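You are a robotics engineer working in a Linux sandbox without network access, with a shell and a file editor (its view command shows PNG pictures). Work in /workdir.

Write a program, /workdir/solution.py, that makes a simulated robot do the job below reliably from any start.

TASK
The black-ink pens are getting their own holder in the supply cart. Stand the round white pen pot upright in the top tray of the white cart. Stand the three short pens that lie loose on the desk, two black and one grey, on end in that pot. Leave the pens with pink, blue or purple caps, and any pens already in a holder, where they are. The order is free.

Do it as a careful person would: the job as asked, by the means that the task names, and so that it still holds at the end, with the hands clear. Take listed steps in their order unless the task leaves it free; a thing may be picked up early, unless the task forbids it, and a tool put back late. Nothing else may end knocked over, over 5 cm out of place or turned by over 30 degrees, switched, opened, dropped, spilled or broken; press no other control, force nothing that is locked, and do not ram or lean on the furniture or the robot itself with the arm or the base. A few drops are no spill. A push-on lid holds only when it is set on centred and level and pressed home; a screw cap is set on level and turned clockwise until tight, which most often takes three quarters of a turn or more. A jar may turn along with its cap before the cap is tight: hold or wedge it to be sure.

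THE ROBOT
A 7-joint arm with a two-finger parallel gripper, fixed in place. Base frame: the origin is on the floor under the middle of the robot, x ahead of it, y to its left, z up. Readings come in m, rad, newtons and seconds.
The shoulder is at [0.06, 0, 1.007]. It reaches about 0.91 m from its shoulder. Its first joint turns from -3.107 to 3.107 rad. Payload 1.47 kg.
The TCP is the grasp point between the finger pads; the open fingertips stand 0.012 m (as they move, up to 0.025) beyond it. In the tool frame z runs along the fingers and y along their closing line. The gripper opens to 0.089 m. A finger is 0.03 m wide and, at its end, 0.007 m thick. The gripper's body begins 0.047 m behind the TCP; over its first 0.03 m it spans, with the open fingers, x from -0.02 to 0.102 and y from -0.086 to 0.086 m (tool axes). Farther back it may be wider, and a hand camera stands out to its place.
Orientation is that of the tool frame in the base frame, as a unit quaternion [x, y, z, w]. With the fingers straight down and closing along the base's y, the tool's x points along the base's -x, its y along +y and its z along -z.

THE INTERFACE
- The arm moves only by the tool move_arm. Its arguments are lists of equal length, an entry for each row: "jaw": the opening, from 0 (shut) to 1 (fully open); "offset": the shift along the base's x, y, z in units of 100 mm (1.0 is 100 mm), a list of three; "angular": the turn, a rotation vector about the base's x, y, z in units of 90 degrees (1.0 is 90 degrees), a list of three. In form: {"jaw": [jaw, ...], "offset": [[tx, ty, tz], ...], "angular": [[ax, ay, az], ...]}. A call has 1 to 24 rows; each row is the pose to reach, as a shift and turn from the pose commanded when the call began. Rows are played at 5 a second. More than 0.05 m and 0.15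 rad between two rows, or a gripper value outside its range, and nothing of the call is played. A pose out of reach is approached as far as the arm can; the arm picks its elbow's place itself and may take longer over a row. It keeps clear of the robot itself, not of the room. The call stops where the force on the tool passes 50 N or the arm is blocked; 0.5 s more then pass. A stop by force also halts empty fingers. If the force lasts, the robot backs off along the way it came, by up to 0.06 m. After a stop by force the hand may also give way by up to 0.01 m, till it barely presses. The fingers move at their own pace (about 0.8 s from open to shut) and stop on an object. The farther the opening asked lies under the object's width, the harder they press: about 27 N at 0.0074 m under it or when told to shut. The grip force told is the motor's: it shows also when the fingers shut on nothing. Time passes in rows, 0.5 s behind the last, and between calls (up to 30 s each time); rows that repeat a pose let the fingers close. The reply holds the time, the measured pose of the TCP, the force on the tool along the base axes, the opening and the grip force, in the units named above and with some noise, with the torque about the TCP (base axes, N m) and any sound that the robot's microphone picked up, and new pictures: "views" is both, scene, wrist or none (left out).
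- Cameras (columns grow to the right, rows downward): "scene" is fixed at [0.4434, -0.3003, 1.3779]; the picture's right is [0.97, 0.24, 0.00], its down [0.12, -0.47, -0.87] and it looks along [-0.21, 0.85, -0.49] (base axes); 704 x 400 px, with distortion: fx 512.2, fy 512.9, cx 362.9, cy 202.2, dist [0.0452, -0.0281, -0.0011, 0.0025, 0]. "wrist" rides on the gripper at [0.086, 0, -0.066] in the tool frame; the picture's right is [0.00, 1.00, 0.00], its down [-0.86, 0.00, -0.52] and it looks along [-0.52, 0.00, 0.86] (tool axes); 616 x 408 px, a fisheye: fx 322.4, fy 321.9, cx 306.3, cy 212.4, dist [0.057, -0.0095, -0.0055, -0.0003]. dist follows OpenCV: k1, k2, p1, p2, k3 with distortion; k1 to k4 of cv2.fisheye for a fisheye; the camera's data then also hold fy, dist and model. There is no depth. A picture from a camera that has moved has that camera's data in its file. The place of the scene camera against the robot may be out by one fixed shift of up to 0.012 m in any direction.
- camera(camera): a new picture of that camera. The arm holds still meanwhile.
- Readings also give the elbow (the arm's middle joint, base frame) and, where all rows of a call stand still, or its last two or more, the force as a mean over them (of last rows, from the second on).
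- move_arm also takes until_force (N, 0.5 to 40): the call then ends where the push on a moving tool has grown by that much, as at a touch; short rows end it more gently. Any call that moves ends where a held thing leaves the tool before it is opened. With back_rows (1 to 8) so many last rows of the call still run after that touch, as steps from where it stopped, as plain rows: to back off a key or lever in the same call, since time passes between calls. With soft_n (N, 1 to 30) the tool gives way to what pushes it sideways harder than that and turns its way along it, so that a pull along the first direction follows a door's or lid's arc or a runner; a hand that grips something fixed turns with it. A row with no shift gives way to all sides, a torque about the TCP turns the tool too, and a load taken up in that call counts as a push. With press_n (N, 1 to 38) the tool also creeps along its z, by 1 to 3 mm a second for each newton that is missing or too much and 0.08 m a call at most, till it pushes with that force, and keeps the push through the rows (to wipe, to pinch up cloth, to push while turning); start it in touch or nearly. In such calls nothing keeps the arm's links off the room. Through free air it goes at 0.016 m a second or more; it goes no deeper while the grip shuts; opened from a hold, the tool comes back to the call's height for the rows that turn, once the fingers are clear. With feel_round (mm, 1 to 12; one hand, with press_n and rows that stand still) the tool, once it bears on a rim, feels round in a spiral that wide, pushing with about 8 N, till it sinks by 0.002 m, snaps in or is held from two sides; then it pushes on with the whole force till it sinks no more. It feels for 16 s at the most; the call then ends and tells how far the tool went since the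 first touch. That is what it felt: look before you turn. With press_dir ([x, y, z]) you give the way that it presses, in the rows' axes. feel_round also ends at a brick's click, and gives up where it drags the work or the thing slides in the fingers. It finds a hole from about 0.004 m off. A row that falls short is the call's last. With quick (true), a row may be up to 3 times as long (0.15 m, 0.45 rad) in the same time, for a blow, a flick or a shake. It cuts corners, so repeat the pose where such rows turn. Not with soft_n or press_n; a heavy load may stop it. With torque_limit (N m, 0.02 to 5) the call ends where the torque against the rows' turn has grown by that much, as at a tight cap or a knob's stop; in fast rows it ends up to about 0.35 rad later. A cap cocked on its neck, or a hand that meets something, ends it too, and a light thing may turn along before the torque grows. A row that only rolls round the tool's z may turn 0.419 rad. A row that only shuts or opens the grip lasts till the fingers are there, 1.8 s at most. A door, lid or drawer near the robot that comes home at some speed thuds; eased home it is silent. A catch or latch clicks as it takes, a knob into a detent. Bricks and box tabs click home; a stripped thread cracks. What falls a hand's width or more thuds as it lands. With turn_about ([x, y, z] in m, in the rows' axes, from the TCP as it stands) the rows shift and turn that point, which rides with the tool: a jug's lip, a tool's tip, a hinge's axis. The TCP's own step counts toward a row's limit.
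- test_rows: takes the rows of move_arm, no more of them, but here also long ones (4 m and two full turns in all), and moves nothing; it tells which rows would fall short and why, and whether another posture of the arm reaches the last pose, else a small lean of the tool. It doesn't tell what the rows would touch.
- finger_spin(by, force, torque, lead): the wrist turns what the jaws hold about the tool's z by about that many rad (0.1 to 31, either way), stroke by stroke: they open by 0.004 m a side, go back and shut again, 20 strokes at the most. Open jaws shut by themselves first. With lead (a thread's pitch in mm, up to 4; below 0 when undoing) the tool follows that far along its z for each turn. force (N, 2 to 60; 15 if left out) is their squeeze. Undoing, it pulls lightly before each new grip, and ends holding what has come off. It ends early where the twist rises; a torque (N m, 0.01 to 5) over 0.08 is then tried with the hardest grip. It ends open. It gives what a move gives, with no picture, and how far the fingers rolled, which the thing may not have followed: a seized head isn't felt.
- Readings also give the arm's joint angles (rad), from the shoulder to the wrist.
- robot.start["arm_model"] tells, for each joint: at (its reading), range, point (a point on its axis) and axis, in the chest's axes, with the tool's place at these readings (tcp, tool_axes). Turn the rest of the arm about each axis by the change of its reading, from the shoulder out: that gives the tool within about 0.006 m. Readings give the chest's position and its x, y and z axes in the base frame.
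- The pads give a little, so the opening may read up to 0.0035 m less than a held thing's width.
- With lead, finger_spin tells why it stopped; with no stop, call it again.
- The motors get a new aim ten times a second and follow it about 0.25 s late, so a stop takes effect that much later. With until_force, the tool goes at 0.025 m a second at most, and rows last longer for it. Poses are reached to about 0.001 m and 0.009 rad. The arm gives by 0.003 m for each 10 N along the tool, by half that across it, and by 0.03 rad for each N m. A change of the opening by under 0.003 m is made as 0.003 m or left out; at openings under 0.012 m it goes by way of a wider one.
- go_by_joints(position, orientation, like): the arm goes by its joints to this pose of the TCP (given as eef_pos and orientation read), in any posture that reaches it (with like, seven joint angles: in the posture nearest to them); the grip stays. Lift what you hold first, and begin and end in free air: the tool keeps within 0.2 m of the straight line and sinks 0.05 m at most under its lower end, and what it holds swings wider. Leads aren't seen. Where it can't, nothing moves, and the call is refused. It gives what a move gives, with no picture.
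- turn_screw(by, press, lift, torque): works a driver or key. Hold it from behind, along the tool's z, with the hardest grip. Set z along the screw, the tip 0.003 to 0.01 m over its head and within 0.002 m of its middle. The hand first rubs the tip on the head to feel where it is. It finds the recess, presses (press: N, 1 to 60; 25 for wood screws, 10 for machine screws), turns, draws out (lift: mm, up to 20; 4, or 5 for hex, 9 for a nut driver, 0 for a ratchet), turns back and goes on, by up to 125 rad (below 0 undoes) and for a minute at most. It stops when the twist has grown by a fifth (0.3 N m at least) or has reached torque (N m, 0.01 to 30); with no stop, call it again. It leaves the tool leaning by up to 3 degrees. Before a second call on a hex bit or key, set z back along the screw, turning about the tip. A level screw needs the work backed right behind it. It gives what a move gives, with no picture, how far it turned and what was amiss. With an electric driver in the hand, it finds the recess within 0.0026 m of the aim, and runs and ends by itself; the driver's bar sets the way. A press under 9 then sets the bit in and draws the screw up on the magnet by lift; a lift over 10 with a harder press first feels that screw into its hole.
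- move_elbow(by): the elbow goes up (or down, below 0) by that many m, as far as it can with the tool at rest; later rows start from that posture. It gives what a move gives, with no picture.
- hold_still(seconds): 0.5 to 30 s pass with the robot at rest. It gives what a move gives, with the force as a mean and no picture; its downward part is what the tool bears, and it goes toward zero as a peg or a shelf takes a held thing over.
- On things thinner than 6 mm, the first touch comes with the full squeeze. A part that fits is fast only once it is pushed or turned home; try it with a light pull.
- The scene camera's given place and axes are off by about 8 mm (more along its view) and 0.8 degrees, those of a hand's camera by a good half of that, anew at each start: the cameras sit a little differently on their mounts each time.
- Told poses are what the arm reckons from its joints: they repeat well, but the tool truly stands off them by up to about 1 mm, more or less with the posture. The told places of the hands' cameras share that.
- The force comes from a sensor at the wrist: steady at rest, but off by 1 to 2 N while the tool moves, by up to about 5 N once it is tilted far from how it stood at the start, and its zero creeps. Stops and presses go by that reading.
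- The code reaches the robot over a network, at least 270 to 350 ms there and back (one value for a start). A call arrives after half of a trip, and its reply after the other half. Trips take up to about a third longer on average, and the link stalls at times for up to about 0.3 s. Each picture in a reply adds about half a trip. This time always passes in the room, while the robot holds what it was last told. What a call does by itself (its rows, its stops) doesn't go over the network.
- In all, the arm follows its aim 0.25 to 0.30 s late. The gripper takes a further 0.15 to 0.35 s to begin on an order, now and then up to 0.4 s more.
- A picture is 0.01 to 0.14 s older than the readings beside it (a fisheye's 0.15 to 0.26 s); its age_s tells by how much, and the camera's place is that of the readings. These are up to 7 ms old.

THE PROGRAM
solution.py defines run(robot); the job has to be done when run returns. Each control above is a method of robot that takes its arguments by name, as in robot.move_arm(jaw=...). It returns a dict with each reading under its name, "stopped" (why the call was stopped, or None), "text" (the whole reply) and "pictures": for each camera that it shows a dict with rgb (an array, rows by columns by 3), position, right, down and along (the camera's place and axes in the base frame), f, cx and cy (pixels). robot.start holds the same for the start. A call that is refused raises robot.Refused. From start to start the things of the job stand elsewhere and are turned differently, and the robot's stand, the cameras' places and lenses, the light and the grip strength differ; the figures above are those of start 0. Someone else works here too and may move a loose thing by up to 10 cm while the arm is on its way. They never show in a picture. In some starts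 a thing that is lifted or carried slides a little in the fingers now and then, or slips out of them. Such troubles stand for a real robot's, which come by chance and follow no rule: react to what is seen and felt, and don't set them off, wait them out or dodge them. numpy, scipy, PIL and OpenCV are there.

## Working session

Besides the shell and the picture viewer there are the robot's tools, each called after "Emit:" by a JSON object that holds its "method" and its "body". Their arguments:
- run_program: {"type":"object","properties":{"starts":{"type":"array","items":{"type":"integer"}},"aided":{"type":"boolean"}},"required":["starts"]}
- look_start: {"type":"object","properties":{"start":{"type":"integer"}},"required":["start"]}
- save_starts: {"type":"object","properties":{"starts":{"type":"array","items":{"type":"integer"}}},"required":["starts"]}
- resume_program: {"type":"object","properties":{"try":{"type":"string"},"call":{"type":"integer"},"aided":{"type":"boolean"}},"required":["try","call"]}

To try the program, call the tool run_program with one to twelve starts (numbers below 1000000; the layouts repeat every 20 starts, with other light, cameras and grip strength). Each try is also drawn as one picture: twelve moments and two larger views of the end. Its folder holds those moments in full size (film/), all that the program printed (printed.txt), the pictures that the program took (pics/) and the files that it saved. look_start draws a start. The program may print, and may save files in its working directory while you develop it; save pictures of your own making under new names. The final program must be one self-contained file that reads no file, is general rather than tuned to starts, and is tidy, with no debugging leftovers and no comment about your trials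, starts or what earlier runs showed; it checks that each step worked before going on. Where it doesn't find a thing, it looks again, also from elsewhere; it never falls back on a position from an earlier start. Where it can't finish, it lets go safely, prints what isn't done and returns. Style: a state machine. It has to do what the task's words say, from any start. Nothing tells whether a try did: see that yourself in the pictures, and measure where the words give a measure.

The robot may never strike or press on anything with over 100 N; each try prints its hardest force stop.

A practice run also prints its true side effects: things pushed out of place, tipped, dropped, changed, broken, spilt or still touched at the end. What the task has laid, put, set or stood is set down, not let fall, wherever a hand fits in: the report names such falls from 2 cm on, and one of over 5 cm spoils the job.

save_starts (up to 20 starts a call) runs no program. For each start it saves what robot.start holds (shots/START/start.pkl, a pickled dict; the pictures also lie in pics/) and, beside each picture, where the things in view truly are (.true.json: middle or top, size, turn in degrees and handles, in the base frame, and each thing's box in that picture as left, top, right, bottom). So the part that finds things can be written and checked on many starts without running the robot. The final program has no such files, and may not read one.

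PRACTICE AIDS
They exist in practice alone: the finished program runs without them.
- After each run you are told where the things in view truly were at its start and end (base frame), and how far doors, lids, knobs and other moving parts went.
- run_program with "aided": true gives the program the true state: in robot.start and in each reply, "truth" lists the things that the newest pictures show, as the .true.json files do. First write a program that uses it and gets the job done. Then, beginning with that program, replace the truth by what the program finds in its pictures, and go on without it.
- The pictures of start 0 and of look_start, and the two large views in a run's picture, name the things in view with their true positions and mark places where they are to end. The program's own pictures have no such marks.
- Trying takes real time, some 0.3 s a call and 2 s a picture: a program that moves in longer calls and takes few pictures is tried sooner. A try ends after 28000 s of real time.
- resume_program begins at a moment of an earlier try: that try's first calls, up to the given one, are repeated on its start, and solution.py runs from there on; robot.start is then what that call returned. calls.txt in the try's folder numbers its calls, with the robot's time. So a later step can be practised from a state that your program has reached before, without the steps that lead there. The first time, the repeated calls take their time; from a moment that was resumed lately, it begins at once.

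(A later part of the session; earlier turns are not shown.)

```bash
cd /workdir/dev; ls; wc -l part_*.py; cat part_const.py part_arm.py
```

```text
aided_v1.py
build.sh
calib.py
e1.py
ed.py
final.py
h.py
kin.py
mont.py
part_arm.py
part_const.py
part_debug.py
part_job.py
part_vision.py
showlog.py
slips.py
summ.py
t1.py
t10.py
t11.py
t12.py
t13.py
t14.py
t15.py
t16.py
t2.py
t2b.py
t3.py
t4.py
t5.py
t6.py
t7.py
t8.py
t9.py
t_tray.py
tail_potloop.py
tail_probe.py
vis.py
  167 part_arm.py
  143 part_const.py
   52 part_debug.py
  397 part_job.py
  295 part_vision.py
 1054 total
"""Stand the white pen pot in the cart's top tray, then stand the three short pens in it.

Things are found with the wrist camera, in top-down maps of the planes they lie in.
A hand pose is a TCP position, a heading (the way the camera side faces) and a tilt
(0 with the fingers straight down, positive when they point along the heading).
"""
from collections import Counter, namedtuple
from contextlib import suppress
from enum import Enum, auto
from itertools import product

import cv2
import numpy as np
from scipy import ndimage
from scipy.spatial.transform import Rotation

deg = np.radians
UP = np.array([0.0, 0.0, 1.0])
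SHOULDER = np.array([0.06, 0.0, 1.007])

# The furniture and the things (m). Heights are confirmed by touch before they matter.
DESK_Z = 0.76
TRAY_FLOOR_Z = 0.692
TRAY_RIM_Z = 0.792
TRAY_HALF = np.array([0.208, 0.148])
TRAY_CORNER = 0.05
POT_RADIUS = 0.041
POT_HEIGHT = 0.098
POT_BASE = 0.006
PEN_RADIUS = 0.0055
PEN_LENGTH = 0.138
PEN_COUNT = 3

# How the things are handled.
FULL_OPENING = 0.089
PAD_CORNER = np.array([-0.015, 0.0, 0.0245])  # tool axes: what meets the desk in a tilted pinch
POT_JAWS = (0.885, 0.85, 0.815)               # ever tighter; a hard squeeze would kick a pot that slips
FIRM_GRIP = 8                                 # N
PEN_GRIP = 0.018                              # from the pen's end
PEN_JAW = 0.28
PEN_LEAN = deg(17)                            # from upright, while it goes into the pot
PEN_LANES = (0.0, 0.016, -0.016)              # side by side across the pot
POT_CARRY_RIM_Z = 1.025                       # its base then clears what stands in the cart
SAFE_Z = 1.05
SAFE_RADIUS = 0.6                             # what the arm reaches at that height

Pose = namedtuple("Pose", "tcp heading tilt")
Tray = namedtuple("Tray", "centre angle score")
Pot = namedtuple("Pot", "rim score")
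Pen = namedtuple("Pen", "centre angle")
Hold = namedtuple("Hold", "point slant tip")  # of a pen, in tool axes; slant from z toward x


# ---------------------------------------------------------------- geometry

def wrap(angle):
    return (angle + np.pi) % (2 * np.pi) - np.pi


def towards(angle):
    """The level unit vector(s) at this angle from the base's x."""
    return np.stack([np.cos(angle), np.sin(angle), np.zeros_like(angle)], -1)


def turn_z(angle):
    return Rotation.from_euler("z", angle).as_matrix()


def at_height(point, z):
    return np.array([point[0], point[1], z])


def gap(a, b):
    """Level distance between points."""
    return np.linalg.norm(np.subtract(a, b)[..., :2], axis=-1)


def azimuth(point):
    return np.arctan2(point[1] - SHOULDER[1], point[0] - SHOULDER[0])


def polar(angle, radius, z):
    return at_height(SHOULDER + radius * towards(angle), z)


def within(radius, point):
    """The point, drawn in toward the shoulder if it lies farther out than radius."""
    return polar(azimuth(point), min(gap(point, SHOULDER), radius), point[2])


def ring(count):
    return towards(np.arange(count) * 2 * np.pi / count)


def steps(half, step):
    count = int(round(half / step))
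    return np.arange(-count, count + 1) * step


def lattice(xs, ys, zs=(0.0,)):
    """All points with these coordinates, as an array [y, x, z, 3]."""
    return np.stack(np.meshgrid(xs, ys, zs), -1)


def sheet(xs, ys):
    return lattice(xs, ys)[:, :, 0]


def climb(score, start, stages):
    """Coarse-to-fine grid search in three numbers; a stage is (half widths, step sizes)."""
    best = np.array(start, float)
    for halves, sizes in stages:
        trials = best + lattice(*map(steps, halves, sizes)).reshape(-1, 3)
        scores = np.concatenate([score(batch) for batch in np.array_split(trials, len(trials) // 400 + 1)])
        best = trials[scores.argmax()]
    return best, scores.max()


def hand_frame(heading, tilt):
    ahead = towards(heading)
    x = np.cos(tilt) * ahead + np.sin(tilt) * UP
    z = np.sin(tilt) * ahead - np.cos(tilt) * UP
    return np.column_stack([x, np.cross(z, x), z])


def slanted(slant):
    """The unit vector(s) in the tool's x-z plane at this angle from its z."""
    return np.stack([np.sin(slant), np.zeros_like(slant), np.cos(slant)], -1)


def placing(point, target, heading, tilt):
    """The pose that brings a point given in tool axes to the target."""
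    return Pose(target - hand_frame(heading, tilt) @ point, heading, tilt)


def shifted(pose, offset):
    return pose._replace(tcp=pose.tcp + offset)


def in_tray(tray, point):
    return (abs((point - tray.centre) @ turn_z(tray.angle))[:2] < TRAY_HALF).all()


# ---------------------------------------------------------------- the arm

class Halt(Exception):
    """A step went wrong in a way that calls for a fresh look."""


class Impossible(Exception):
    """The job cannot be finished."""


class Kinematics:
    """Joint angles with the elbow up, from the arm's model."""

    def __init__(self, start):
        model, chest = start["arm_model"], np.array(start["chest position"])
        self.rest = np.array(model["at"])
        self.limits = np.array(model["range"]).T
        self.points = np.array(model["point"]) + chest
        self.axes = np.array(model["axis"])
        self.tcp = np.array(model["tcp"]) + chest
        self.frame = Rotation.from_quat(start["orientation"]).as_matrix()

    def forward(self, joints):
        turn, shift, points, axes = np.eye(3), np.zeros(3), [], []
        for point, axis, angle in zip(self.points, self.axes, joints - self.rest):
            points.append(turn @ point + shift)
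            axes.append(turn @ axis)
            step = cv2.Rodrigues(axis * angle)[0]
            turn, shift = turn @ step, shift + turn @ (point - step @ point)
        tcp = turn @ self.tcp + shift
        return tcp, turn @ self.frame, np.cross(axes, tcp - np.array(points)).T, np.transpose(axes)

    def solve(self, pose, joints):
        goal = hand_frame(pose.heading, pose.tilt)
        for _ in range(60):
            tcp, frame, linear, angular = self.forward(joints)
            error = np.r_[pose.tcp - tcp, 0.3 * cv2.Rodrigues(goal @ frame.T)[0].ravel(), -0.1 * joints[2]]
            if np.linalg.norm(error) < 5e-4:
                return joints
            jacobian = np.vstack([linear, 0.3 * angular, 0.1 * np.eye(7)[2]])
            step = np.linalg.solve(jacobian.T @ jacobian + 1e-4 * np.eye(7), jacobian.T @ error)
            joints = joints + step * min(1, 0.4 / abs(step).max())
        return None

    def posture(self, pose):
        bearing = azimuth(pose.tcp)
        easy = Pose(polar(bearing, np.clip(gap(pose.tcp, SHOULDER), 0.5, 0.6), pose.tcp[2]), pose.heading, 0.0)
        joints = self.solve(easy, np.array([bearing, 0.4, 0, 1.6, 0, 1.2, wrap(bearing - pose.heading)]))
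        return None if joints is None else self.solve(pose, joints)

    def reaches(self, *poses, elbow_bend=0.4):
        """Whether all these poses leave the elbow bent and the joints in range."""
        return all(joints is not None and joints[3] > elbow_bend
                   and (joints > self.limits[0] + 0.1).all() and (joints < self.limits[1] - 0.1).all()
                   for joints in map(self.posture, poses))


class Arm:
    """Moves that raise Halt where they do not arrive; guarded ones tell whether they touched."""

    def __init__(self, robot):
        self.robot = robot
        self.kinematics = Kinematics(robot.start)
        self.mount_error = np.zeros(3)  # shared with every View
        self.jaw = 1.0
        self.held = None  # the radius of the thing that the fingers were shut on
        self.note(robot.start)

    def note(self, reading):
        self.reading = reading
        self.tcp = np.array(reading["eef_pos"])
        self.frame = Rotation.from_quat(reading["orientation"]).as_matrix()

    @property
    def pose(self):
        heading = np.arctan2(self.frame[1, 1], self.frame[0, 1]) + np.pi / 2
        return Pose(self.tcp, heading, np.arctan2(self.frame[2, 0], -self.frame[2, 2]))

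    def holds(self, radius):
        return (self.held == radius and self.reading["grip_force"] > 3
                and abs(self.reading["opening"] - 2 * radius) < 0.0035)

    def play(self, rows, **options):
        for first in range(0, len(rows), 24):
            part = rows[first:first + 24]
            turns = [Rotation.from_matrix(frame @ self.frame.T).as_rotvec() for _, frame in part]
            self.note(self.robot.move_arm(
                jaw=[self.jaw] * len(part), offset=[((tcp - self.tcp) * 10).tolist() for tcp, _ in part],
                angular=(np.array(turns) / deg(90)).tolist(), **options))
            stop = self.reading["stopped"]
            if stop and "until_force" in options:
                return True
            if stop or np.linalg.norm(self.tcp - part[-1][0]) > 0.008:
                raise Halt(stop or "the arm fell short of its aim")
        return False

    def sweep(self, goal, step, encode, decode, **options):
        """Moves evenly in the coordinates that encode gives, in rows at most step long."""
        ends = np.array([[*encode(pose.tcp), wrap(pose.heading - azimuth(pose.tcp)) + azimuth(pose.tcp), pose.tilt]
                         for pose in (self.pose, goal)])
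        trace = np.array([decode(*place[:3]) for place in np.linspace(*ends, 21)])
        length = 20 * np.linalg.norm(np.diff(trace, axis=0), axis=1).max()
        count = int(max(length / step, np.linalg.norm(ends[1, 3:] - ends[0, 3:]) / 0.11)) + 1
        rows = [(decode(*place[:3]), hand_frame(*place[3:])) for place in np.linspace(*ends, count + 1)[1:]]
        return self.play(rows + rows[-1:], **options)

    def line(self, goal, step=0.03, **options):
        return self.sweep(goal, step, tuple, lambda *tcp: np.array(tcp), **options)

    def swing(self, goal):
        """Goes round the shoulder."""
        self.sweep(goal, 0.035, lambda tcp: (azimuth(tcp), gap(tcp, SHOULDER), tcp[2]), polar)

    def shift(self, offset, step=0.03, **options):
        return self.line(shifted(self.pose, offset), step, **options)

    def rise(self):
        """Goes straight up until clear of the things, then on to the safe height."""
        if self.tcp[2] < 0.9:
            with suppress(Halt):  # at full stretch the arm gets only part of the way
                self.shift((0.92 - self.tcp[2]) * UP, 0.02)
        if self.tcp[2] < SAFE_Z - 0.01:
            self.line(self.pose._replace(tcp=within(SAFE_RADIUS, at_height(self.tcp, SAFE_Z))))

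    def feel(self, contact, force, creep):
        """Goes toward a pose at which a touch is due, the last of the way in rows of creep."""
        return (self.line(shifted(contact, 0.008 * UP), 0.005, until_force=force)
                or self.line(shifted(contact, -0.008 * UP), creep, until_force=force))

    def by_joints(self, goal):
        joints = self.kinematics.posture(goal)
        if joints is None:
            return False
        orientation = Rotation.from_matrix(hand_frame(goal.heading, goal.tilt)).as_quat()
        try:
            self.note(self.robot.go_by_joints(
                position=goal.tcp.tolist(), orientation=orientation.tolist(), like=joints.tolist()))
        except self.robot.Refused:
            return False
        if self.reading["stopped"]:
            raise Halt(self.reading["stopped"])
        return True

    def travel(self, goal):
        """Goes through free air, by the joints where it can, so that the elbow ends up."""
        between = (azimuth(self.tcp) + azimuth(goal.tcp)) / 2
        halfway = Pose(polar(between, SAFE_RADIUS, SAFE_Z), between, deg(30))
        if not (self.by_joints(goal) or self.by_joints(halfway) and self.by_joints(goal)):
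            self.swing(goal)

    def take(self, radius, jaws):
        """Closes the fingers step by step until they hold firmly."""
        for jaw in jaws:
            self.grip(jaw, radius)
            if self.reading["grip_force"] > FIRM_GRIP:
                break
        return self.holds(radius)

    def grip(self, jaw, held=None):
        self.jaw, self.held = jaw, held
        self.play([(self.tcp, self.frame)] * 3)

    def look(self):
        self.play([(self.tcp, self.frame)], views="wrist")
        return View(self.reading["pictures"]["wrist"], self.tcp, self.frame, self.mount_error)
```

```bash
cd /workdir/dev; cat part_job.py
```

```text
# ---------------------------------------------------------------- the job

class State(Enum):
    SURVEY = auto()
    FIND_TRAY = auto()
    FIND_POT = auto()
    GRASP_POT = auto()
    LIFT_POT = auto()
    CARRY_POT = auto()
    CHECK_POT = auto()
    FIND_PEN = auto()
    GRASP_PEN = auto()
    CARRY_PEN = auto()
    AIM_PEN = auto()
    INSERT_PEN = auto()
    CHECK_PENS = auto()
    PUT_BACK = auto()
    RECOVER = auto()
    DONE = auto()


MOST_VISITS = 14
SURVEY_VANTAGE = (0.5, 1.15, deg(42))  # radius, height and tilt of the hand
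TRAY_VANTAGES = [(0.55, 1.1, deg(31)), SURVEY_VANTAGE]
POT_VANTAGES = [(0.6, 1.1, deg(42)), (0.5, 1.1, deg(28))]
PEN_VANTAGES = [(0.55, 1.05, deg(35)), (0.66, 1.05, deg(45)), (0.45, 1.05, deg(25))]


class Job:
    """Each state is the method of its name, which returns the next state."""

    def __init__(self, robot):
        self.arm = Arm(robot)
        self.views = []            # taken with open fingers; they calibrate the camera
        self.tray_bearing = self.pot_bearing = self.pen_bearing = azimuth(self.arm.tcp)
        self.tray = self.spot = self.pot = self.pen = None
        self.taken_at = None       # the pose in which the thing in the hand was grasped
        self.rim_in_hand = None
        self.first_view = self.first_hold = self.hold = None
        self.pot_placed = False
        self.pens_released = 0     # over the pot
        self.pens_standing = 0     # seen in it
        self.setbacks = 0          # with the thing that is next

    def run(self):
        state, visits = State.SURVEY, Counter()
        while state is not State.DONE:
            visits[state] += 1
            if visits[state] > MOST_VISITS:
                raise Impossible(f"the step {state.name} keeps failing")
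            try:
                state = getattr(self, state.name.lower())()
            except (Halt, self.arm.robot.Refused) as trouble:
                print(f"{state.name}: {trouble}")
                state = State.RECOVER

    # ---- looking

    def look_from(self, bearing, vantage):
        radius, z, tilt = vantage
        self.arm.travel(Pose(polar(bearing, radius, z), bearing, tilt))
        self.views.append(self.arm.look())
        return self.views[-1]

    def search(self, what, find, bearing, vantages):
        """Looks along a bearing, then to both sides of it, then the same from elsewhere."""
        self.arm.rise()
        for turns in ([0, -25, 25], [50, -50]):
            for vantage in vantages:
                for turn in deg(turns):
                    found = find(self.look_from(bearing + turn, vantage))
                    if found:
                        return found
        raise Impossible(f"{what} was not found")

    def calibrate(self):
        self.arm.mount_error += mount_error(self.views)

    def survey(self):
        home = azimuth(self.arm.tcp)
        for turn in deg([-30, 0, 30]):
            self.look_from(home + turn, SURVEY_VANTAGE)
        self.calibrate()
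        tray = best_of([find_tray(view, 0.0) for view in self.views], 0.25)
        pot = best_of([find_pot_on_desk(view, 0.0) for view in self.views], 0.25)
        self.tray_bearing = azimuth(tray.centre) if tray else home
        self.pot_bearing = azimuth(pot.rim) if pot else home
        return State.FIND_TRAY

    def find_tray(self):
        self.tray = self.search("the cart's top tray", find_tray, self.tray_bearing, TRAY_VANTAGES)
        self.tray_bearing = azimuth(self.tray.centre)
        if abs(wrap(self.tray_bearing - azimuth(self.arm.tcp))) > deg(10):
            return State.FIND_TRAY
        self.spot, room = free_spot(self.views[-1], self.tray)
        if room < POT_RADIUS + 0.02:
            raise Impossible("the tray has no room for the pot")
        return State.FIND_POT

    # ---- the pot

    def see_pot(self, view):
        return best_of([find_pot_on_desk(view), find_pot_in_tray(view, self.tray)], 0.4)

    def find_pot(self):
        self.pot = self.search("the pot, standing upright,", self.see_pot, self.pot_bearing, POT_VANTAGES)
        self.pot_bearing = azimuth(self.pot.rim)
        if in_tray(self.tray, self.pot.rim):
            return State.CHECK_POT
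        self.pen_bearing = self.pot_bearing
        self.calibrate()
        return State.GRASP_POT

    @staticmethod
    def round_pot(rim, tilt):
        """The pose with the pads as far down the pot's sides as the palm allows."""
        heading = azimuth(rim)
        return Pose(rim - 0.042 * np.cos(tilt) ** 2 * UP + 0.009 * np.sin(tilt) * towards(heading), heading, tilt)

    def pot_tilt(self):
        """The most upright tilt of the hand at which the arm can take, lift and carry the pot."""
        rims = [self.pot.rim, at_height(self.pot.rim, POT_CARRY_RIM_Z), at_height(self.spot, POT_CARRY_RIM_Z)]
        for tilt in deg(np.arange(0, 61, 4)):
            if self.arm.kinematics.reaches(*(self.round_pot(rim, tilt) for rim in rims), elbow_bend=0.55):
                break
        return tilt

    @staticmethod
    def standoff(grasp):
        return shifted(grasp, 0.02 * UP - 0.06 * hand_frame(grasp.heading, grasp.tilt)[:, 2])

    def grasp_pot(self):
        arm, aimed = self.arm, self.pot.rim
        arm.line(self.standoff(self.round_pot(aimed, max(self.pot_tilt(), deg(24)))))
        self.pot = find_pot_on_desk(arm.look())
        if not self.pot:
            return State.FIND_POT
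        if gap(self.pot.rim, aimed) > 0.012:
            return State.GRASP_POT
        grasp = self.round_pot(self.pot.rim, self.pot_tilt())
        arm.line(self.standoff(grasp))
        arm.line(grasp, 0.005, until_force=4)
        if arm.tcp[2] > grasp.tcp[2] + 0.006 or not arm.take(POT_RADIUS, POT_JAWS):
            self.release_pot()
            return State.GRASP_POT
        self.taken_at, self.rim_in_hand = arm.pose, (self.pot.rim - arm.tcp) @ arm.frame
        return State.LIFT_POT

    def pot_sag(self):
        """How far the held pot has slid down in the fingers."""
        view = self.arm.look()
        if not self.arm.holds(POT_RADIUS):
            raise Halt("the pot is no longer in the fingers")
        return rim_drop(view, view.tcp + view.frame @ self.rim_in_hand)

    def lift_pot(self):
        for rise, step in ((0.04, 0.01), (POT_CARRY_RIM_Z - self.pot.rim[2], 0.02)):
            self.arm.line(shifted(self.taken_at, rise * UP), step)
            if self.pot_sag() > 0.012 and self.setbacks < 4:
                print("The pot slid in the fingers; taking it anew.")
                self.setbacks += 1
                return State.PUT_BACK
        return State.CARRY_POT

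    def carry_pot(self):
        self.arm.swing(self.round_pot(at_height(self.spot, POT_CARRY_RIM_Z), self.taken_at.tilt))
        self.set_pot_down(TRAY_FLOOR_Z)
        return State.CHECK_POT

    def set_pot_down(self, floor_z):
        """Lowers the pot until it stands, and only then lets go."""
        arm = self.arm
        height = (arm.tcp + arm.frame @ self.rim_in_hand)[2] - POT_HEIGHT - floor_z
        contact = shifted(arm.pose, -height * UP)
        if height > 0.06:
            arm.line(shifted(contact, 0.055 * UP), 0.02)
        for _ in range(4):  # a pot that has slid touches early; a second touch there confirms it
            before = arm.tcp[2]
            if not (arm.feel(contact, 3, 0.002) and arm.holds(POT_RADIUS)):
                break
            if arm.tcp[2] < contact.tcp[2] + 0.008 or arm.tcp[2] > before - 0.003:
                return self.release_pot()
        raise Halt("the pot found no floor where one should be")

    def release_pot(self):
        self.arm.grip(1)
        self.arm.line(self.standoff(self.arm.pose), 0.015)

    def check_pot(self):
        self.pot = find_pot_in_tray(self.arm.look(), self.tray)
        if not self.pot:
            self.pot = self.search("the pot, standing in the tray,", lambda view: find_pot_in_tray(view, self.tray),
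                                   azimuth(self.spot), TRAY_VANTAGES)
        self.pot_placed, self.setbacks = True, 0
        return State.FIND_PEN

    # ---- the pens

    def find_pen(self):
        pens = self.search("a pen", find_pens, self.pen_bearing, PEN_VANTAGES)
        pens.sort(key=lambda pen: gap(pen.centre, SHOULDER))
        self.pen = pens.pop(self.setbacks % len(pens))
        self.pen_bearing = azimuth(np.mean([pen.centre for pen in pens or [self.pen]], 0))
        return State.GRASP_PEN

    def pen_grasp(self):
        """A pinch at one end, tilted along the pen; a little askew only where reach demands it."""
        centre, angle = self.pen
        ways = sorted([angle, angle + np.pi], key=lambda way: abs(wrap(way - azimuth(centre))))
        for skew, tilt, way in product(deg([0, 12, -12, 24, -24]), deg([45, 55]), ways):
            pinch = at_height(centre, DESK_Z) - (PEN_LENGTH / 2 - PEN_GRIP) * towards(way)
            grasp = placing(PAD_CORNER, pinch, way + skew, tilt)
            if (abs(wrap(grasp.heading - azimuth(grasp.tcp))) < deg(110)
                    and self.arm.kinematics.reaches(grasp, shifted(grasp, 0.14 * UP))):
                return grasp
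        raise Impossible("a pen lies out of reach")

    def grasp_pen(self):
        arm, aimed = self.arm, self.pen_grasp()
        arm.travel(shifted(aimed, 0.13 * UP))
        arm.line(shifted(aimed, 0.05 * UP - 0.01 * towards(aimed.heading)))
        pens = find_pens(arm.look())
        if not pens:
            self.pen_bearing = azimuth(self.pen.centre)
            return State.FIND_PEN
        self.pen = min(pens, key=lambda pen: gap(pen.centre, self.pen.centre))
        grasp = self.pen_grasp()
        if gap(grasp.tcp, aimed.tcp) > 0.02 or abs(wrap(grasp.heading - aimed.heading)) > deg(15):
            arm.shift(0.08 * UP)
            return State.GRASP_PEN
        arm.grip(PEN_JAW)
        arm.line(shifted(grasp, 0.02 * UP), 0.015)
        if not arm.feel(grasp, 3, 0.001) or arm.tcp[2] > grasp.tcp[2] + 0.006:
            raise Halt("the fingers did not meet the desk beside the pen")
        arm.shift(0.0008 * UP)
        if not arm.take(PEN_RADIUS, [0]):
            raise Halt("the fingers did not close on the pen")
        self.taken_at, self.first_view = arm.pose, arm.look()
        point, slant = PAD_CORNER + 0.0045 * UP @ arm.frame, deg(90) - grasp.tilt
        self.hold = self.first_hold = Hold(point, slant, point + (PEN_LENGTH - PEN_GRIP) * slanted(slant))
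        return State.CARRY_PEN

    def confirm_pen(self):
        if not self.arm.holds(PEN_RADIUS):
            raise Halt("the pen is no longer in the fingers")

    def watch_pen(self):
        """Takes a picture and follows the pen's seat in the fingers."""
        view = self.arm.look()
        self.confirm_pen()
        self.hold = track_pen(view, self.first_view, self.first_hold) or self.hold
        return view

    @staticmethod
    def high_over(point, heading, tilt=deg(5)):
        """A high pose with the fingers down, in which a pen hangs clear of everything."""
        return Pose(polar(azimuth(point), SAFE_RADIUS, SAFE_Z), heading, tilt)

    def pot_heading(self):
        """Over the pot the camera faces the tray's free end, and more toward the robot for reach."""
        side = np.sign(wrap(azimuth(self.spot) - azimuth(self.tray.centre)))
        return azimuth(self.pot.rim) + side * deg(np.interp(gap(self.pot.rim, SHOULDER), [0.66, 0.76], [100, 130]))

    def carry_pen(self):
        arm = self.arm
        if gap(arm.tcp, self.taken_at.tcp) < 0.02:
            arm.shift(max(self.taken_at.tcp[2] + 0.12 - arm.tcp[2], 0) * UP, 0.012)
            self.confirm_pen()
        arm.swing(self.high_over(arm.tcp, arm.pose.heading))
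        self.confirm_pen()
        arm.swing(self.high_over(self.pot.rim, self.pot_heading(), deg(-10)))
        self.confirm_pen()
        return State.AIM_PEN

    def pen_pose(self, ahead, height):
        """The pose with the pen's tip in its lane, this far toward the camera side and over the rim."""
        heading, tilt = self.pot_heading(), min(PEN_LEAN - self.hold.slant, deg(5))
        lane = PEN_LANES[(self.pens_standing + self.setbacks) % len(PEN_LANES)]
        tip = self.pot.rim + turn_z(heading) @ [ahead, -lane, height]
        return placing(self.hold.tip, tip, heading, tilt)

    def aim_pen(self):
        arm = self.arm
        arm.line(Pose(within(0.64, self.pot.rim + 0.19 * UP), self.pot_heading(), deg(-10)))
        pot = find_pot_in_tray(self.watch_pen(), self.tray)
        if not pot:
            arm.line(self.high_over(self.spot, self.pot_heading(), deg(15)))
            pot = find_pot_in_tray(self.watch_pen(), self.tray)
        if not pot:
            raise Impossible("the pot no longer stands in the tray")
        moved, self.pot = gap(pot.rim, self.pot.rim), pot
        if self.hold.slant < deg(-15):
            print("The pen has swung too far in the fingers; taking it anew.")
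            return State.PUT_BACK
        return State.AIM_PEN if moved > 0.02 else State.INSERT_PEN

    def insert_pen(self):
        arm = self.arm
        arm.line(self.pen_pose(0.003, 0.025), 0.015)
        self.watch_pen()
        entry = self.pen_pose(0.003, 0.012)
        arm.line(entry, 0.008)
        seated = self.pen_pose(0.015, POT_BASE - POT_HEIGHT)
        arm.feel(seated, 2.5, 0.0015)
        self.confirm_pen()
        if arm.tcp[2] > seated.tcp[2] + (0.02 if self.setbacks < 2 else 0.05):
            print("The pen met something on its way into the pot; trying beside it.")
            self.setbacks += 1
            arm.line(shifted(entry, 0.02 * UP), 0.012)
            return State.AIM_PEN
        arm.grip(0.3)
        self.pens_released += 1
        arm.shift(0.08 * UP, 0.02)
        arm.grip(1)
        return State.CHECK_PENS

    def check_pens(self):
        """Counts the pens in the pot, from other sides too while one seems to be missing."""
        counts = []
        for turn in deg([0, 30, -30]):
            heading = self.pot_heading() + turn
            above = within(0.66, self.pot.rim + 0.13 * UP + 0.02 * towards(heading))
            self.arm.line(Pose(above, heading, deg(5)), 0.02)
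            view = self.arm.look()
            pot = find_pot_in_tray(view, self.tray)
            if pot:
                self.pot = pot
                counts.append(count_pens_in_pot(view, pot.rim))
                if counts[-1] >= self.pens_released:
                    self.setbacks = 0
                    break
        self.arm.rise()
        if not counts:
            self.pot_placed = False
            return State.CHECK_POT
        self.pens_standing = min(max(counts), self.pens_released)
        return State.DONE if self.pens_standing == PEN_COUNT else State.FIND_PEN

    # ---- when something goes wrong

    def put_back(self):
        """Sets what the hand holds down where it was taken."""
        arm, place = self.arm, self.taken_at
        if gap(arm.tcp, place.tcp) > 0.02:
            arm.rise()
            arm.swing(self.high_over(place.tcp, place.heading) if arm.holds(PEN_RADIUS)
                      else shifted(place, (POT_CARRY_RIM_Z - self.pot.rim[2]) * UP))
        if arm.holds(POT_RADIUS):
            self.set_pot_down(DESK_Z)
            return State.GRASP_POT
        arm.swing(shifted(place, 0.14 * UP))
        arm.feel(place, 3, 0.0015)
        arm.grip(PEN_JAW)
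        return State.RECOVER

    def recover(self):
        """Gets clear of everything, and goes on by what the hand holds."""
        arm = self.arm
        arm.look()
        if arm.holds(POT_RADIUS) or arm.holds(PEN_RADIUS):
            self.setbacks += 1
            return State.PUT_BACK
        arm.grip(min((arm.reading["opening"] + 0.01) / FULL_OPENING, 1))  # frees whatever is pinched
        arm.rise()
        arm.grip(1)
        if self.spot is None:
            return State.FIND_TRAY
        if not self.pot_placed:
            self.pot_bearing = azimuth(arm.tcp)
            return State.FIND_POT
        if in_tray(self.tray, arm.tcp):
            return State.CHECK_PENS
        self.setbacks += 1
        self.pen_bearing = azimuth(arm.tcp)
        return State.FIND_PEN

    def give_up(self, reason):
        arm = self.arm
        with suppress(Halt, arm.robot.Refused):
            if arm.holds(POT_RADIUS) or arm.holds(PEN_RADIUS):
                self.put_back()
        with suppress(Halt, arm.robot.Refused):
            arm.rise()
        print(f"Not finished: {reason}.")
        if not self.pot_placed:
            print("The pot does not stand in the tray.")
        print(f"{PEN_COUNT - self.pens_standing} of the {PEN_COUNT} pens do not stand in the pot.")


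def run(robot):
    job = Job(robot)
    try:
        job.run()
    except Impossible as reason:
        job.give_up(reason)
    else:
        print("The pot stands in the top tray with the three pens in it.")
```

```bash
cd /workdir/dev; cat part_vision.py; cat part_debug.py; cat tail_potloop.py; cat build.sh
```

```text
# ---------------------------------------------------------------- vision

class View:
    """A wrist picture with its camera and the tool's pose."""

    def __init__(self, picture, tcp, frame, mount_error):
        self.rgb = picture["rgb"].astype(np.float32)
        self.tcp, self.frame = tcp, frame
        self.told_origin, self.mount_error = np.array(picture["position"]), mount_error
        self.axes = np.array([picture["right"], picture["down"], picture["along"]])
        self.focal = np.array([picture["f"], picture["fy"]])
        self.middle = np.array([picture["cx"], picture["cy"]])
        self.lens = [*picture["dist"][::-1], 1.0]

    @property
    def origin(self):
        return self.told_origin + self.frame @ self.mount_error

    def sample(self, image, points):
        """The image's values where these base-frame points show; NaN outside the picture."""
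        local = (points - self.origin) @ self.axes.T
        off_axis = np.maximum(np.hypot(local[..., 0], local[..., 1]), 1e-9)
        angle = np.minimum(np.arctan2(off_axis, local[..., 2]), 1.5)
        scale = angle * np.polyval(self.lens, angle ** 2) / off_axis
        pixels = (local[..., :2] * scale[..., None] * self.focal + self.middle).astype(np.float32)
        pixels = pixels.reshape(len(points), -1, 2)
        values = cv2.remap(image, pixels[..., 0], pixels[..., 1], cv2.INTER_LINEAR,
                           borderMode=cv2.BORDER_CONSTANT, borderValue=(np.nan,) * 3)
        return values.reshape(points.shape[:-1] + image.shape[2:])

    def colour(self, blur=0.7):
        """Log colour, in which a change of light or colour cast is only an offset."""
        return np.log(cv2.GaussianBlur(self.rgb, (0, 0), blur) + 8)

    def grey(self):
        return self.colour(0.8).mean(2)

    def whiteness(self, blur=0.7):
        """The blue channel, where white stands out most from wood."""
        return np.ascontiguousarray(self.colour(blur)[..., 2])

    def footprint(self, z, cell):
        """A grid of points on the level plane z under the middle of the picture."""
        height = self.origin[2] - z
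        centre = self.origin + self.axes[2] * height / max(-self.axes[2, 2], 0.7)
        span = steps(1.15 * height, cell)
        return sheet(span, span) + at_height(centre, z)


def match(field, cell, points, weights, angles):
    """Best score and turn of a template of weighted points at each cell of a map."""
    half = int(np.linalg.norm(points, axis=1).max() / cell) + 2
    best = np.full(field.shape, -np.inf, np.float32)
    turn = np.zeros(field.shape)
    for angle in angles:
        column, row, _ = (np.round(points @ turn_z(angle).T / cell).astype(int) + half).T
        kernel = np.zeros((2 * half + 1, 2 * half + 1), np.float32)
        np.add.at(kernel, (row, column), weights)
        score = cv2.filter2D(field, -1, kernel, borderType=cv2.BORDER_CONSTANT)
        turn[score > best] = angle
        best = np.maximum(best, score)
    return best, turn


def peaks(score, floor, spacing, count):
    rows, columns = np.nonzero((score == ndimage.maximum_filter(score, spacing)) & (score > floor))
    return sorted(zip(rows, columns), key=lambda cell: -score[cell])[:count]


def match_rim(view, z, cell, width, band, angles):
    """Scores a bright rim, given as inner, middle and outer outlines, all over the plane z."""
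    grid = view.footprint(z, cell)
    around = view.whiteness(0.7 + width * view.focal[0] / (view.origin[2] - z))
    ridges = np.nan_to_num(np.tanh(view.sample(view.whiteness() - around, grid) / 0.08))
    weights = np.repeat([-0.25, 0.5, -0.25], band.shape[1]) / band.shape[1]
    return (grid, *match(ridges, cell, band.reshape(-1, 3), weights, angles))


def rim_contrast(view, image, bands):
    """Per outline point, -1 to 1: how much brighter a rim is than both its sides."""
    inner, middle, outer = np.moveaxis(view.sample(image, bands), 1, 0)
    return np.nan_to_num(np.tanh((middle - inner) / 0.25) + np.tanh((middle - outer) / 0.25)) / 2


FINGER_EDGES = [  # from, to, outward: the outline of an open finger, in tool axes
    ((0.017, 0.0515, -0.0022), (0.017, 0.0515, 0.0068), (0, 1, 0)),
    ((0.017, 0.0474, 0.0098), (0.017, 0.0505, 0.0098), (1, 0, 0)),
    ((0.0122, 0.0444, 0.0102), (-0.0098, 0.0444, 0.0102), (0, -1, 0)),
    ((-0.0126, 0.0444, 0.0058), (-0.0126, 0.0444, -0.0222), (0, -1, 0)),
]


def mount_error(views):
    """How far the camera sits from where it is taken to be (tool axes), from the open fingers' outline.

    The fingers stay dark in every picture while the background changes, so they
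    stand out in the brightest-of-all composite.
    """
    view = views[0]
    composite = np.max([other.grey() for other in views], 0)
    edge = np.concatenate([np.linspace(a, b, 8) for a, b, _ in FINGER_EDGES])
    outward = 0.0004 * np.repeat([normal for _, _, normal in FINGER_EDGES], 8, 0)
    sides = np.stack([edge + outward, edge - outward])
    sides = np.concatenate([sides, sides * [1, -1, 1]], 1)

    def score(errors):
        points = (sides - errors[:, None, None]) @ view.frame.T + view.tcp
        outside, inside = np.moveaxis(view.sample(composite, points), 1, 0)
        return np.nan_to_num(outside - inside).mean(1)

    return climb(score, np.zeros(3), [((0.015, 0.015, 0.024), [0.0015] * 3),
                                      ([0.003] * 3, [0.0005] * 3), ([0.0006] * 3, [0.0002] * 3)])[0]


POT_BAND = np.array([0.0366, 0.0395, 0.0424])[:, None, None] * ring(64)


def fit_pot(view, guess):
    """The pot whose rim's centre is near a guess, and at its height."""
    image = view.whiteness(0.6)
    return Pot(*climb(lambda centres: rim_contrast(view, image, centres[:, None, None] + POT_BAND).mean(1), guess,
                      [((0.006, 0.006, 0), [0.001] * 3), ((0.0015, 0.0015, 0), [0.0003] * 3)]))


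def rim_drop(view, rim):
    """How far under its place the held pot's rim shows. A rim that is out of the picture has not sunk."""
    image = view.whiteness(0.6)
    facing = POT_BAND[:, ring(64) @ view.frame[:, 0] > -0.4]
    seen, score = climb(lambda centres: rim_contrast(view, image, centres[:, None, None] + facing).mean(1),
                        rim - 0.02 * UP, [((0.002, 0.002, 0.026), [0.001] * 3)])
    return rim[2] - seen[2] if score > 0.33 else 0.0


def pot_candidates(view, floor_z):
    grid, score, _ = match_rim(view, floor_z + POT_HEIGHT, 0.0015, 0.003, POT_BAND, [0.0])
    return [fit_pot(view, grid[cell]) for cell in peaks(score, 0.05, 9, 5)]


def best_of(finds, least):
    return max((find for find in finds if find and find.score > least),
               key=lambda find: find.score, default=None)


def hollow_against_wood(view, rim):
    """Whether a rim encloses something darker and less yellow than what lies round it."""
    radii = np.array([0.01, 0.02, 0.03, 0.055, 0.06, 0.07])[:, None, None]
    colours = np.nan_to_num(view.sample(view.colour(), rim + radii * ring(24)))
    red, green, blue = np.subtract(*np.median(colours.reshape(2, -1, 3), 1))
    return blue - red > 0.08 and red + green + blue < 0


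def find_pot_on_desk(view, least=0.4):
    return best_of([pot for pot in pot_candidates(view, DESK_Z) if hollow_against_wood(view, pot.rim)], least)


def find_pot_in_tray(view, tray):
    return best_of([pot for pot in pot_candidates(view, TRAY_FLOOR_Z) if in_tray(tray, pot.rim)], 0.35)


def count_pens_in_pot(view, rim):
    """Pens that stand in the pot lean on its rim; each hides its own width of it."""
    radii = np.array([0.0388, 0.0395, 0.0402])[:, None, None]
    white = np.nan_to_num(view.sample(view.whiteness(0.5), rim + radii * ring(240))).max(0)
    hidden = (ndimage.grey_closing(white, 61, mode="wrap") - white > 0.33).astype(int)
    hidden = ndimage.grey_opening(ndimage.grey_closing(hidden, 9, mode="wrap"), 7, mode="wrap")
    return int(hidden.mean() * np.pi * radii.mean() / PEN_RADIUS + 0.3)


def tray_outline(margin):
    """Points round the tray's rim, moved outward by margin, in the tray's axes."""
    box = TRAY_HALF - TRAY_CORNER
    points = []
    for quarter, corner in enumerate(box * [[1, 1], [-1, 1], [-1, -1], [1, -1]]):
        arc = towards((quarter + np.linspace(0, 1, 7)) * np.pi / 2)
        points.extend([*corner, 0] + (TRAY_CORNER + margin) * arc)
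        side = towards((quarter + 2) * np.pi / 2)
        points.extend(points[-1] + np.arange(0.01, 2 * box[quarter % 2], 0.01)[:, None] * side)
    return np.array(points)


TRAY_BAND = np.array([tray_outline(margin) for margin in (-0.01, 0.0, 0.01)])
TRAY_EDGE = np.array([tray_outline(margin) for margin in (-0.004, 0.011)])


def find_tray(view, least=0.36):
    """The tray shows as a bright rim with white just inside it and mostly no white outside."""
    grid, score, turn = match_rim(view, TRAY_RIM_Z, 0.004, 0.01, TRAY_BAND, deg(np.arange(0, 180, 3)))
    image = view.whiteness(1.0)
    white = np.clip((image - np.percentile(image, 85) + 1.1) / 0.4, 0, 1)

    def fit(poses):
        lines = np.array([np.vstack([TRAY_BAND, TRAY_EDGE]) @ turn_z(a).T + [x, y, TRAY_RIM_Z] for x, y, a in poses])
        inside, outside = np.moveaxis(view.sample(white, lines[:, 3:]), 1, 0)
        ridge, edge = rim_contrast(view, image, lines[:, :3]).mean(1), np.nan_to_num(inside - outside).mean(1)
        return np.minimum(ridge, (ridge + edge) / 2)

    fits = [climb(fit, [*grid[cell][:2], turn[cell]], [((0.009, 0.009, 0.03), (0.003, 0.003, 0.015))])
            for cell in peaks(score, 0.0, 5, 10)]
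    return best_of([Tray(at_height(pose, TRAY_RIM_Z), pose[2], fitness) for pose, fitness in fits], least)


def free_spot(view, tray):
    """The point of the tray's floor farthest from walls and contents, and that distance."""
    cell = 0.004
    grid = sheet(*(steps(half - 0.02, cell) for half in TRAY_HALF)) @ turn_z(tray.angle).T
    grid += at_height(tray.centre, TRAY_FLOOR_Z)
    white = ndimage.grey_closing(np.nan_to_num(view.sample(view.colour().min(2), grid)), 5)
    bare = ndimage.binary_opening(white > np.percentile(white, 70) - 0.7, iterations=2)
    taken = ndimage.binary_opening(~bare, iterations=2)
    room = ndimage.distance_transform_edt(np.pad(~taken, 1))[1:-1, 1:-1] * cell
    return grid[room > room.max() - cell].mean(0), room.max()


def pen_likeness(contrast):
    """0 to 1 from log colour against the wood: pens are darker and less yellow, shadows only darker."""
    return np.clip((contrast[..., 2] - contrast[..., 0] - 0.12 * contrast.mean(-1)) / 0.22, 0, 1)


def measure_pen(view, centre, angle):
    """Straightens a strip along a candidate; gives the Pen if it is a short, neutral, dark one."""
    along, across = steps(0.11, 0.001), steps(0.016, 0.0005)
    image = view.colour(0.5)
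    core, flanks, middle = abs(across) < 0.003, abs(across) > 0.011, abs(along) < 0.055
    for _ in range(3):
        strip = view.sample(image, centre + sheet(along, across) @ turn_z(angle).T)
        if np.isnan(strip[:, abs(along) < 0.075]).any():
            return None
        ground = np.median(strip[flanks][:, middle], (0, 1))
        contrast = np.nan_to_num(strip - ground)
        weight = pen_likeness(contrast)[:, middle] ** 2 * (abs(across) < 0.009)[:, None] + 1e-6
        slope, offset = np.polyfit(along[middle], across @ weight / weight.sum(0), 1)
        profile = ndimage.median_filter(pen_likeness(contrast[core].mean(0)), 5)
        runs, _ = ndimage.label(profile > 0.5 * np.median(profile[middle]))
        body = runs == np.bincount(runs[middle]).argmax()
        first, last = along[body][[0, -1]]
        centre = centre + turn_z(angle) @ [(first + last) / 2, offset, 0]
        angle += np.arctan(slope)
    if abs(last - first - PEN_LENGTH) > 0.017:
        return None
    colour = ndimage.uniform_filter1d(contrast[core].mean(0), 9, axis=0)
    tint = abs(colour @ [1, -2, 1])
    neutral = np.median(colour[middle] @ [-1, 0, 1]) < 0.5 and tint[middle].max() < 0.21
    dark = np.median(profile[middle]) > 0.6 and np.median(colour[middle]) < 0.15
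    no_coloured_cap = tint[abs(abs(along) - (last - first) / 2 - 0.012) < 0.003].max() < 0.2
    on_wood = ground[0] > max(ground[2] - 0.05, np.percentile(image[..., 0], 75) - 0.6)
    return Pen(centre, angle) if neutral and dark and no_coloured_cap and on_wood else None


def find_pens(view):
    """The short black and grey pens that lie on the desk in full view."""
    cell = max(0.0015, (view.origin[2] - DESK_Z) / 160)
    grid = view.footprint(DESK_Z + PEN_RADIUS, cell)
    top = np.nan_to_num(view.sample(view.rgb, grid)).astype(np.uint8)
    contrast = np.log((cv2.GaussianBlur(top, (3, 3), 0) + 8.0) / (cv2.medianBlur(top, int(0.025 / cell) * 2 + 1) + 8.0))
    body = sheet(steps(0.066, cell), steps(0.002, cell)).reshape(-1, 3)
    flanks = sheet(steps(0.066, cell), [-0.011, 0.011]).reshape(-1, 3)
    ends = sheet([-0.08, -0.076, 0.076, 0.08], [0.0]).reshape(-1, 3)
    weights = np.concatenate([np.full(len(part), share / len(part))
                              for part, share in ((body, 1.0), (flanks, -0.8), (ends, -0.3))])
    score, turn = match(pen_likeness(contrast).astype(np.float32), cell, np.vstack([body, flanks, ends]),
                        weights, deg(np.arange(0, 180, 4)))
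    pens = []
    for spot in peaks(score, 0.25, 7, 16):
        pen = measure_pen(view, grid[spot], turn[spot])
        if pen and all(gap(pen.centre, other.centre) > 0.008 for other in pens):
            pens.append(pen)
    return pens


def lettering(view, image, hold, changes):
    """Normalised prints of a held pen's upper side, were it turned, slid and skewed by these changes."""
    turn, slide, skew = np.transpose(changes)
    along = np.arange(0.01, PEN_LENGTH - PEN_GRIP, 0.001) + slide[:, None]
    start = hold.point + 0.9 * PEN_RADIUS * slanted(hold.slant + turn + np.pi / 2)
    way = slanted(hold.slant + turn) + skew[:, None] * [0, 1, 0]
    line = start[:, None] + along[..., None] * way[:, None]
    points = line[:, :, None] + sheet([0.0], steps(0.003, 0.001))[:, 0]
    prints = np.nan_to_num(view.sample(image, points @ view.frame.T + view.tcp))
    prints = (prints - ndimage.uniform_filter1d(prints, 15, axis=1)).reshape(len(changes), -1)
    return prints / (np.linalg.norm(prints, axis=1, keepdims=True) + 1e-6)


def track_pen(view, first_view, first_hold):
    """How a pen sits in the fingers now, from its lettering as seen when it was taken; None if unclear."""
    known = lettering(first_view, first_view.grey(), first_hold, np.zeros((1, 3)))[0]
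    image = view.grey()
    (turn, slide, skew), score = climb(
        lambda changes: lettering(view, image, first_hold, changes) @ known, [-0.45, 0.0, 0.0],
        [((0.7, 0.018, 0.03), (0.02, 0.001, 0.015)), ((0.03, 0.002, 0.015), (0.005, 0.0005, 0.005))])
    slant = first_hold.slant + turn
    tip = first_hold.point + (PEN_LENGTH - PEN_GRIP + slide) * (slanted(slant) + [0, skew, 0])
    return Hold(first_hold.point, slant, tip) if score > 0.45 else None




# ======== DEV ONLY
import pickle as _pk, builtins as _b, traceback as _tb
_LOG=[]; _OUT=open('out.txt','w'); _ST=['']
def _w(*a): _OUT.write(' '.join(map(str,a))+'\n'); _OUT.flush()
def print(*a): _w('!!',*a); _b.print(*[str(x)[:90] for x in a])
np.set_printoptions(precision=4,suppress=True,linewidth=200)
_note=Arm.note
def _note2(self,L):
    _note(self,L)
    _w('  ',L['t'],self.tcp,np.degrees(self.pose[1:]).round(0),'F',L['force'],'op',L['opening'],L['grip_force'],np.round(L['joint angles'],2),str(L.get('stopped') or '')[:70],L.get('heard','') or '')
    if 'wrist' in (L.get('pictures') or {}):
        _LOG.append(dict(tag=_ST[0],pic=L['pictures']['wrist'],truth=L.get('truth',[]),err=self.mount_error.copy(),read={k:v for k,v in L.items() if k not in('truth','pictures')}))
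        for x in L.get('truth',[]):
            if x['name'] in('pen pot','drawing pen','fineliner'):
                rel=(np.array(x['centre'])-self.tcp)@self.frame
                if np.linalg.norm(rel)<0.2: _w('      see',len(_LOG)-1,x['name'],x['centre'],x['yaw'],x['tilt'],'tool',(rel*1000).round(1))
Arm.note=_note2
def _wrap_state(name):
    f=getattr(Job,name)
    def g(self):
        _ST[0]=name; _w('STATE',name); return f(self)
    setattr(Job,name,g)
for _s in State:
    if _s is not State.DONE: _wrap_state(_s.name.lower())
def _wrap_fn(name):
    f=globals()[name]
    def g(*a,**k):
        r=f(*a,**k); _w('    >',name,len(_LOG)-1,str(r).replace('array','').replace('np.float64','').replace('np.float32','')); return r
    globals()[name]=g
for _n in 'find_tray find_pot_on_desk find_pot_in_tray find_pens track_pen count_pens_in_pot free_spot mount_error'.split(): _wrap_fn(_n)
_sag=Job.pot_sag
def _sag2(self):
    r=_sag(self); _w('    > sag',round(r,4)); return r
Job.pot_sag=_sag2
_bj=Arm.by_joints
def _bj2(self,g):
    r=_bj(self,g)
    if not r: _w('!! by_joints refused',g,self.kinematics.posture(g))
    return r
Arm.by_joints=_bj2
_run=run
def run(robot):
    _g=robot.go_by_joints
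    def g(**k):
        try: return _g(**k)
        except robot.Refused as e: _w('!! refusal:',e); raise
    robot.go_by_joints=g
    try: _run(robot)
    except Exception: _w(_tb.format_exc()); raise
    finally: _pk.dump(_LOG,open('log.pkl','wb'))

MOST_VISITS=40
_lp=Job.lift_pot; _N=[0]
def _lp2(self):
    self.setbacks=0
    r=_lp(self)
    if r is State.CARRY_POT:
        _N[0]+=1
        if _N[0]<12: return State.PUT_BACK
    return r
Job.lift_pot=_lp2
_sv=Job.survey
def _sv2(self):
    self.arm.robot.hold_still(seconds=3.1); return _sv(self)
Job.survey=_sv2
Job.find_pen=lambda s: State.DONE
#!/bin/bash
cd /workdir/dev
cat part_const.py part_vision.py part_arm.py part_job.py > final.py
if [ "$1" = dev ]; then cat final.py part_debug.py > ../solution.py; else cp final.py ../solution.py; fi
python -m pyflakes final.py 2>/dev/null; python -c "import ast;ast.parse(open('/workdir/solution.py').read())"; awk 'length>120{print FILENAME": "FNR" too long"}' final.py; wc -l final.py
```

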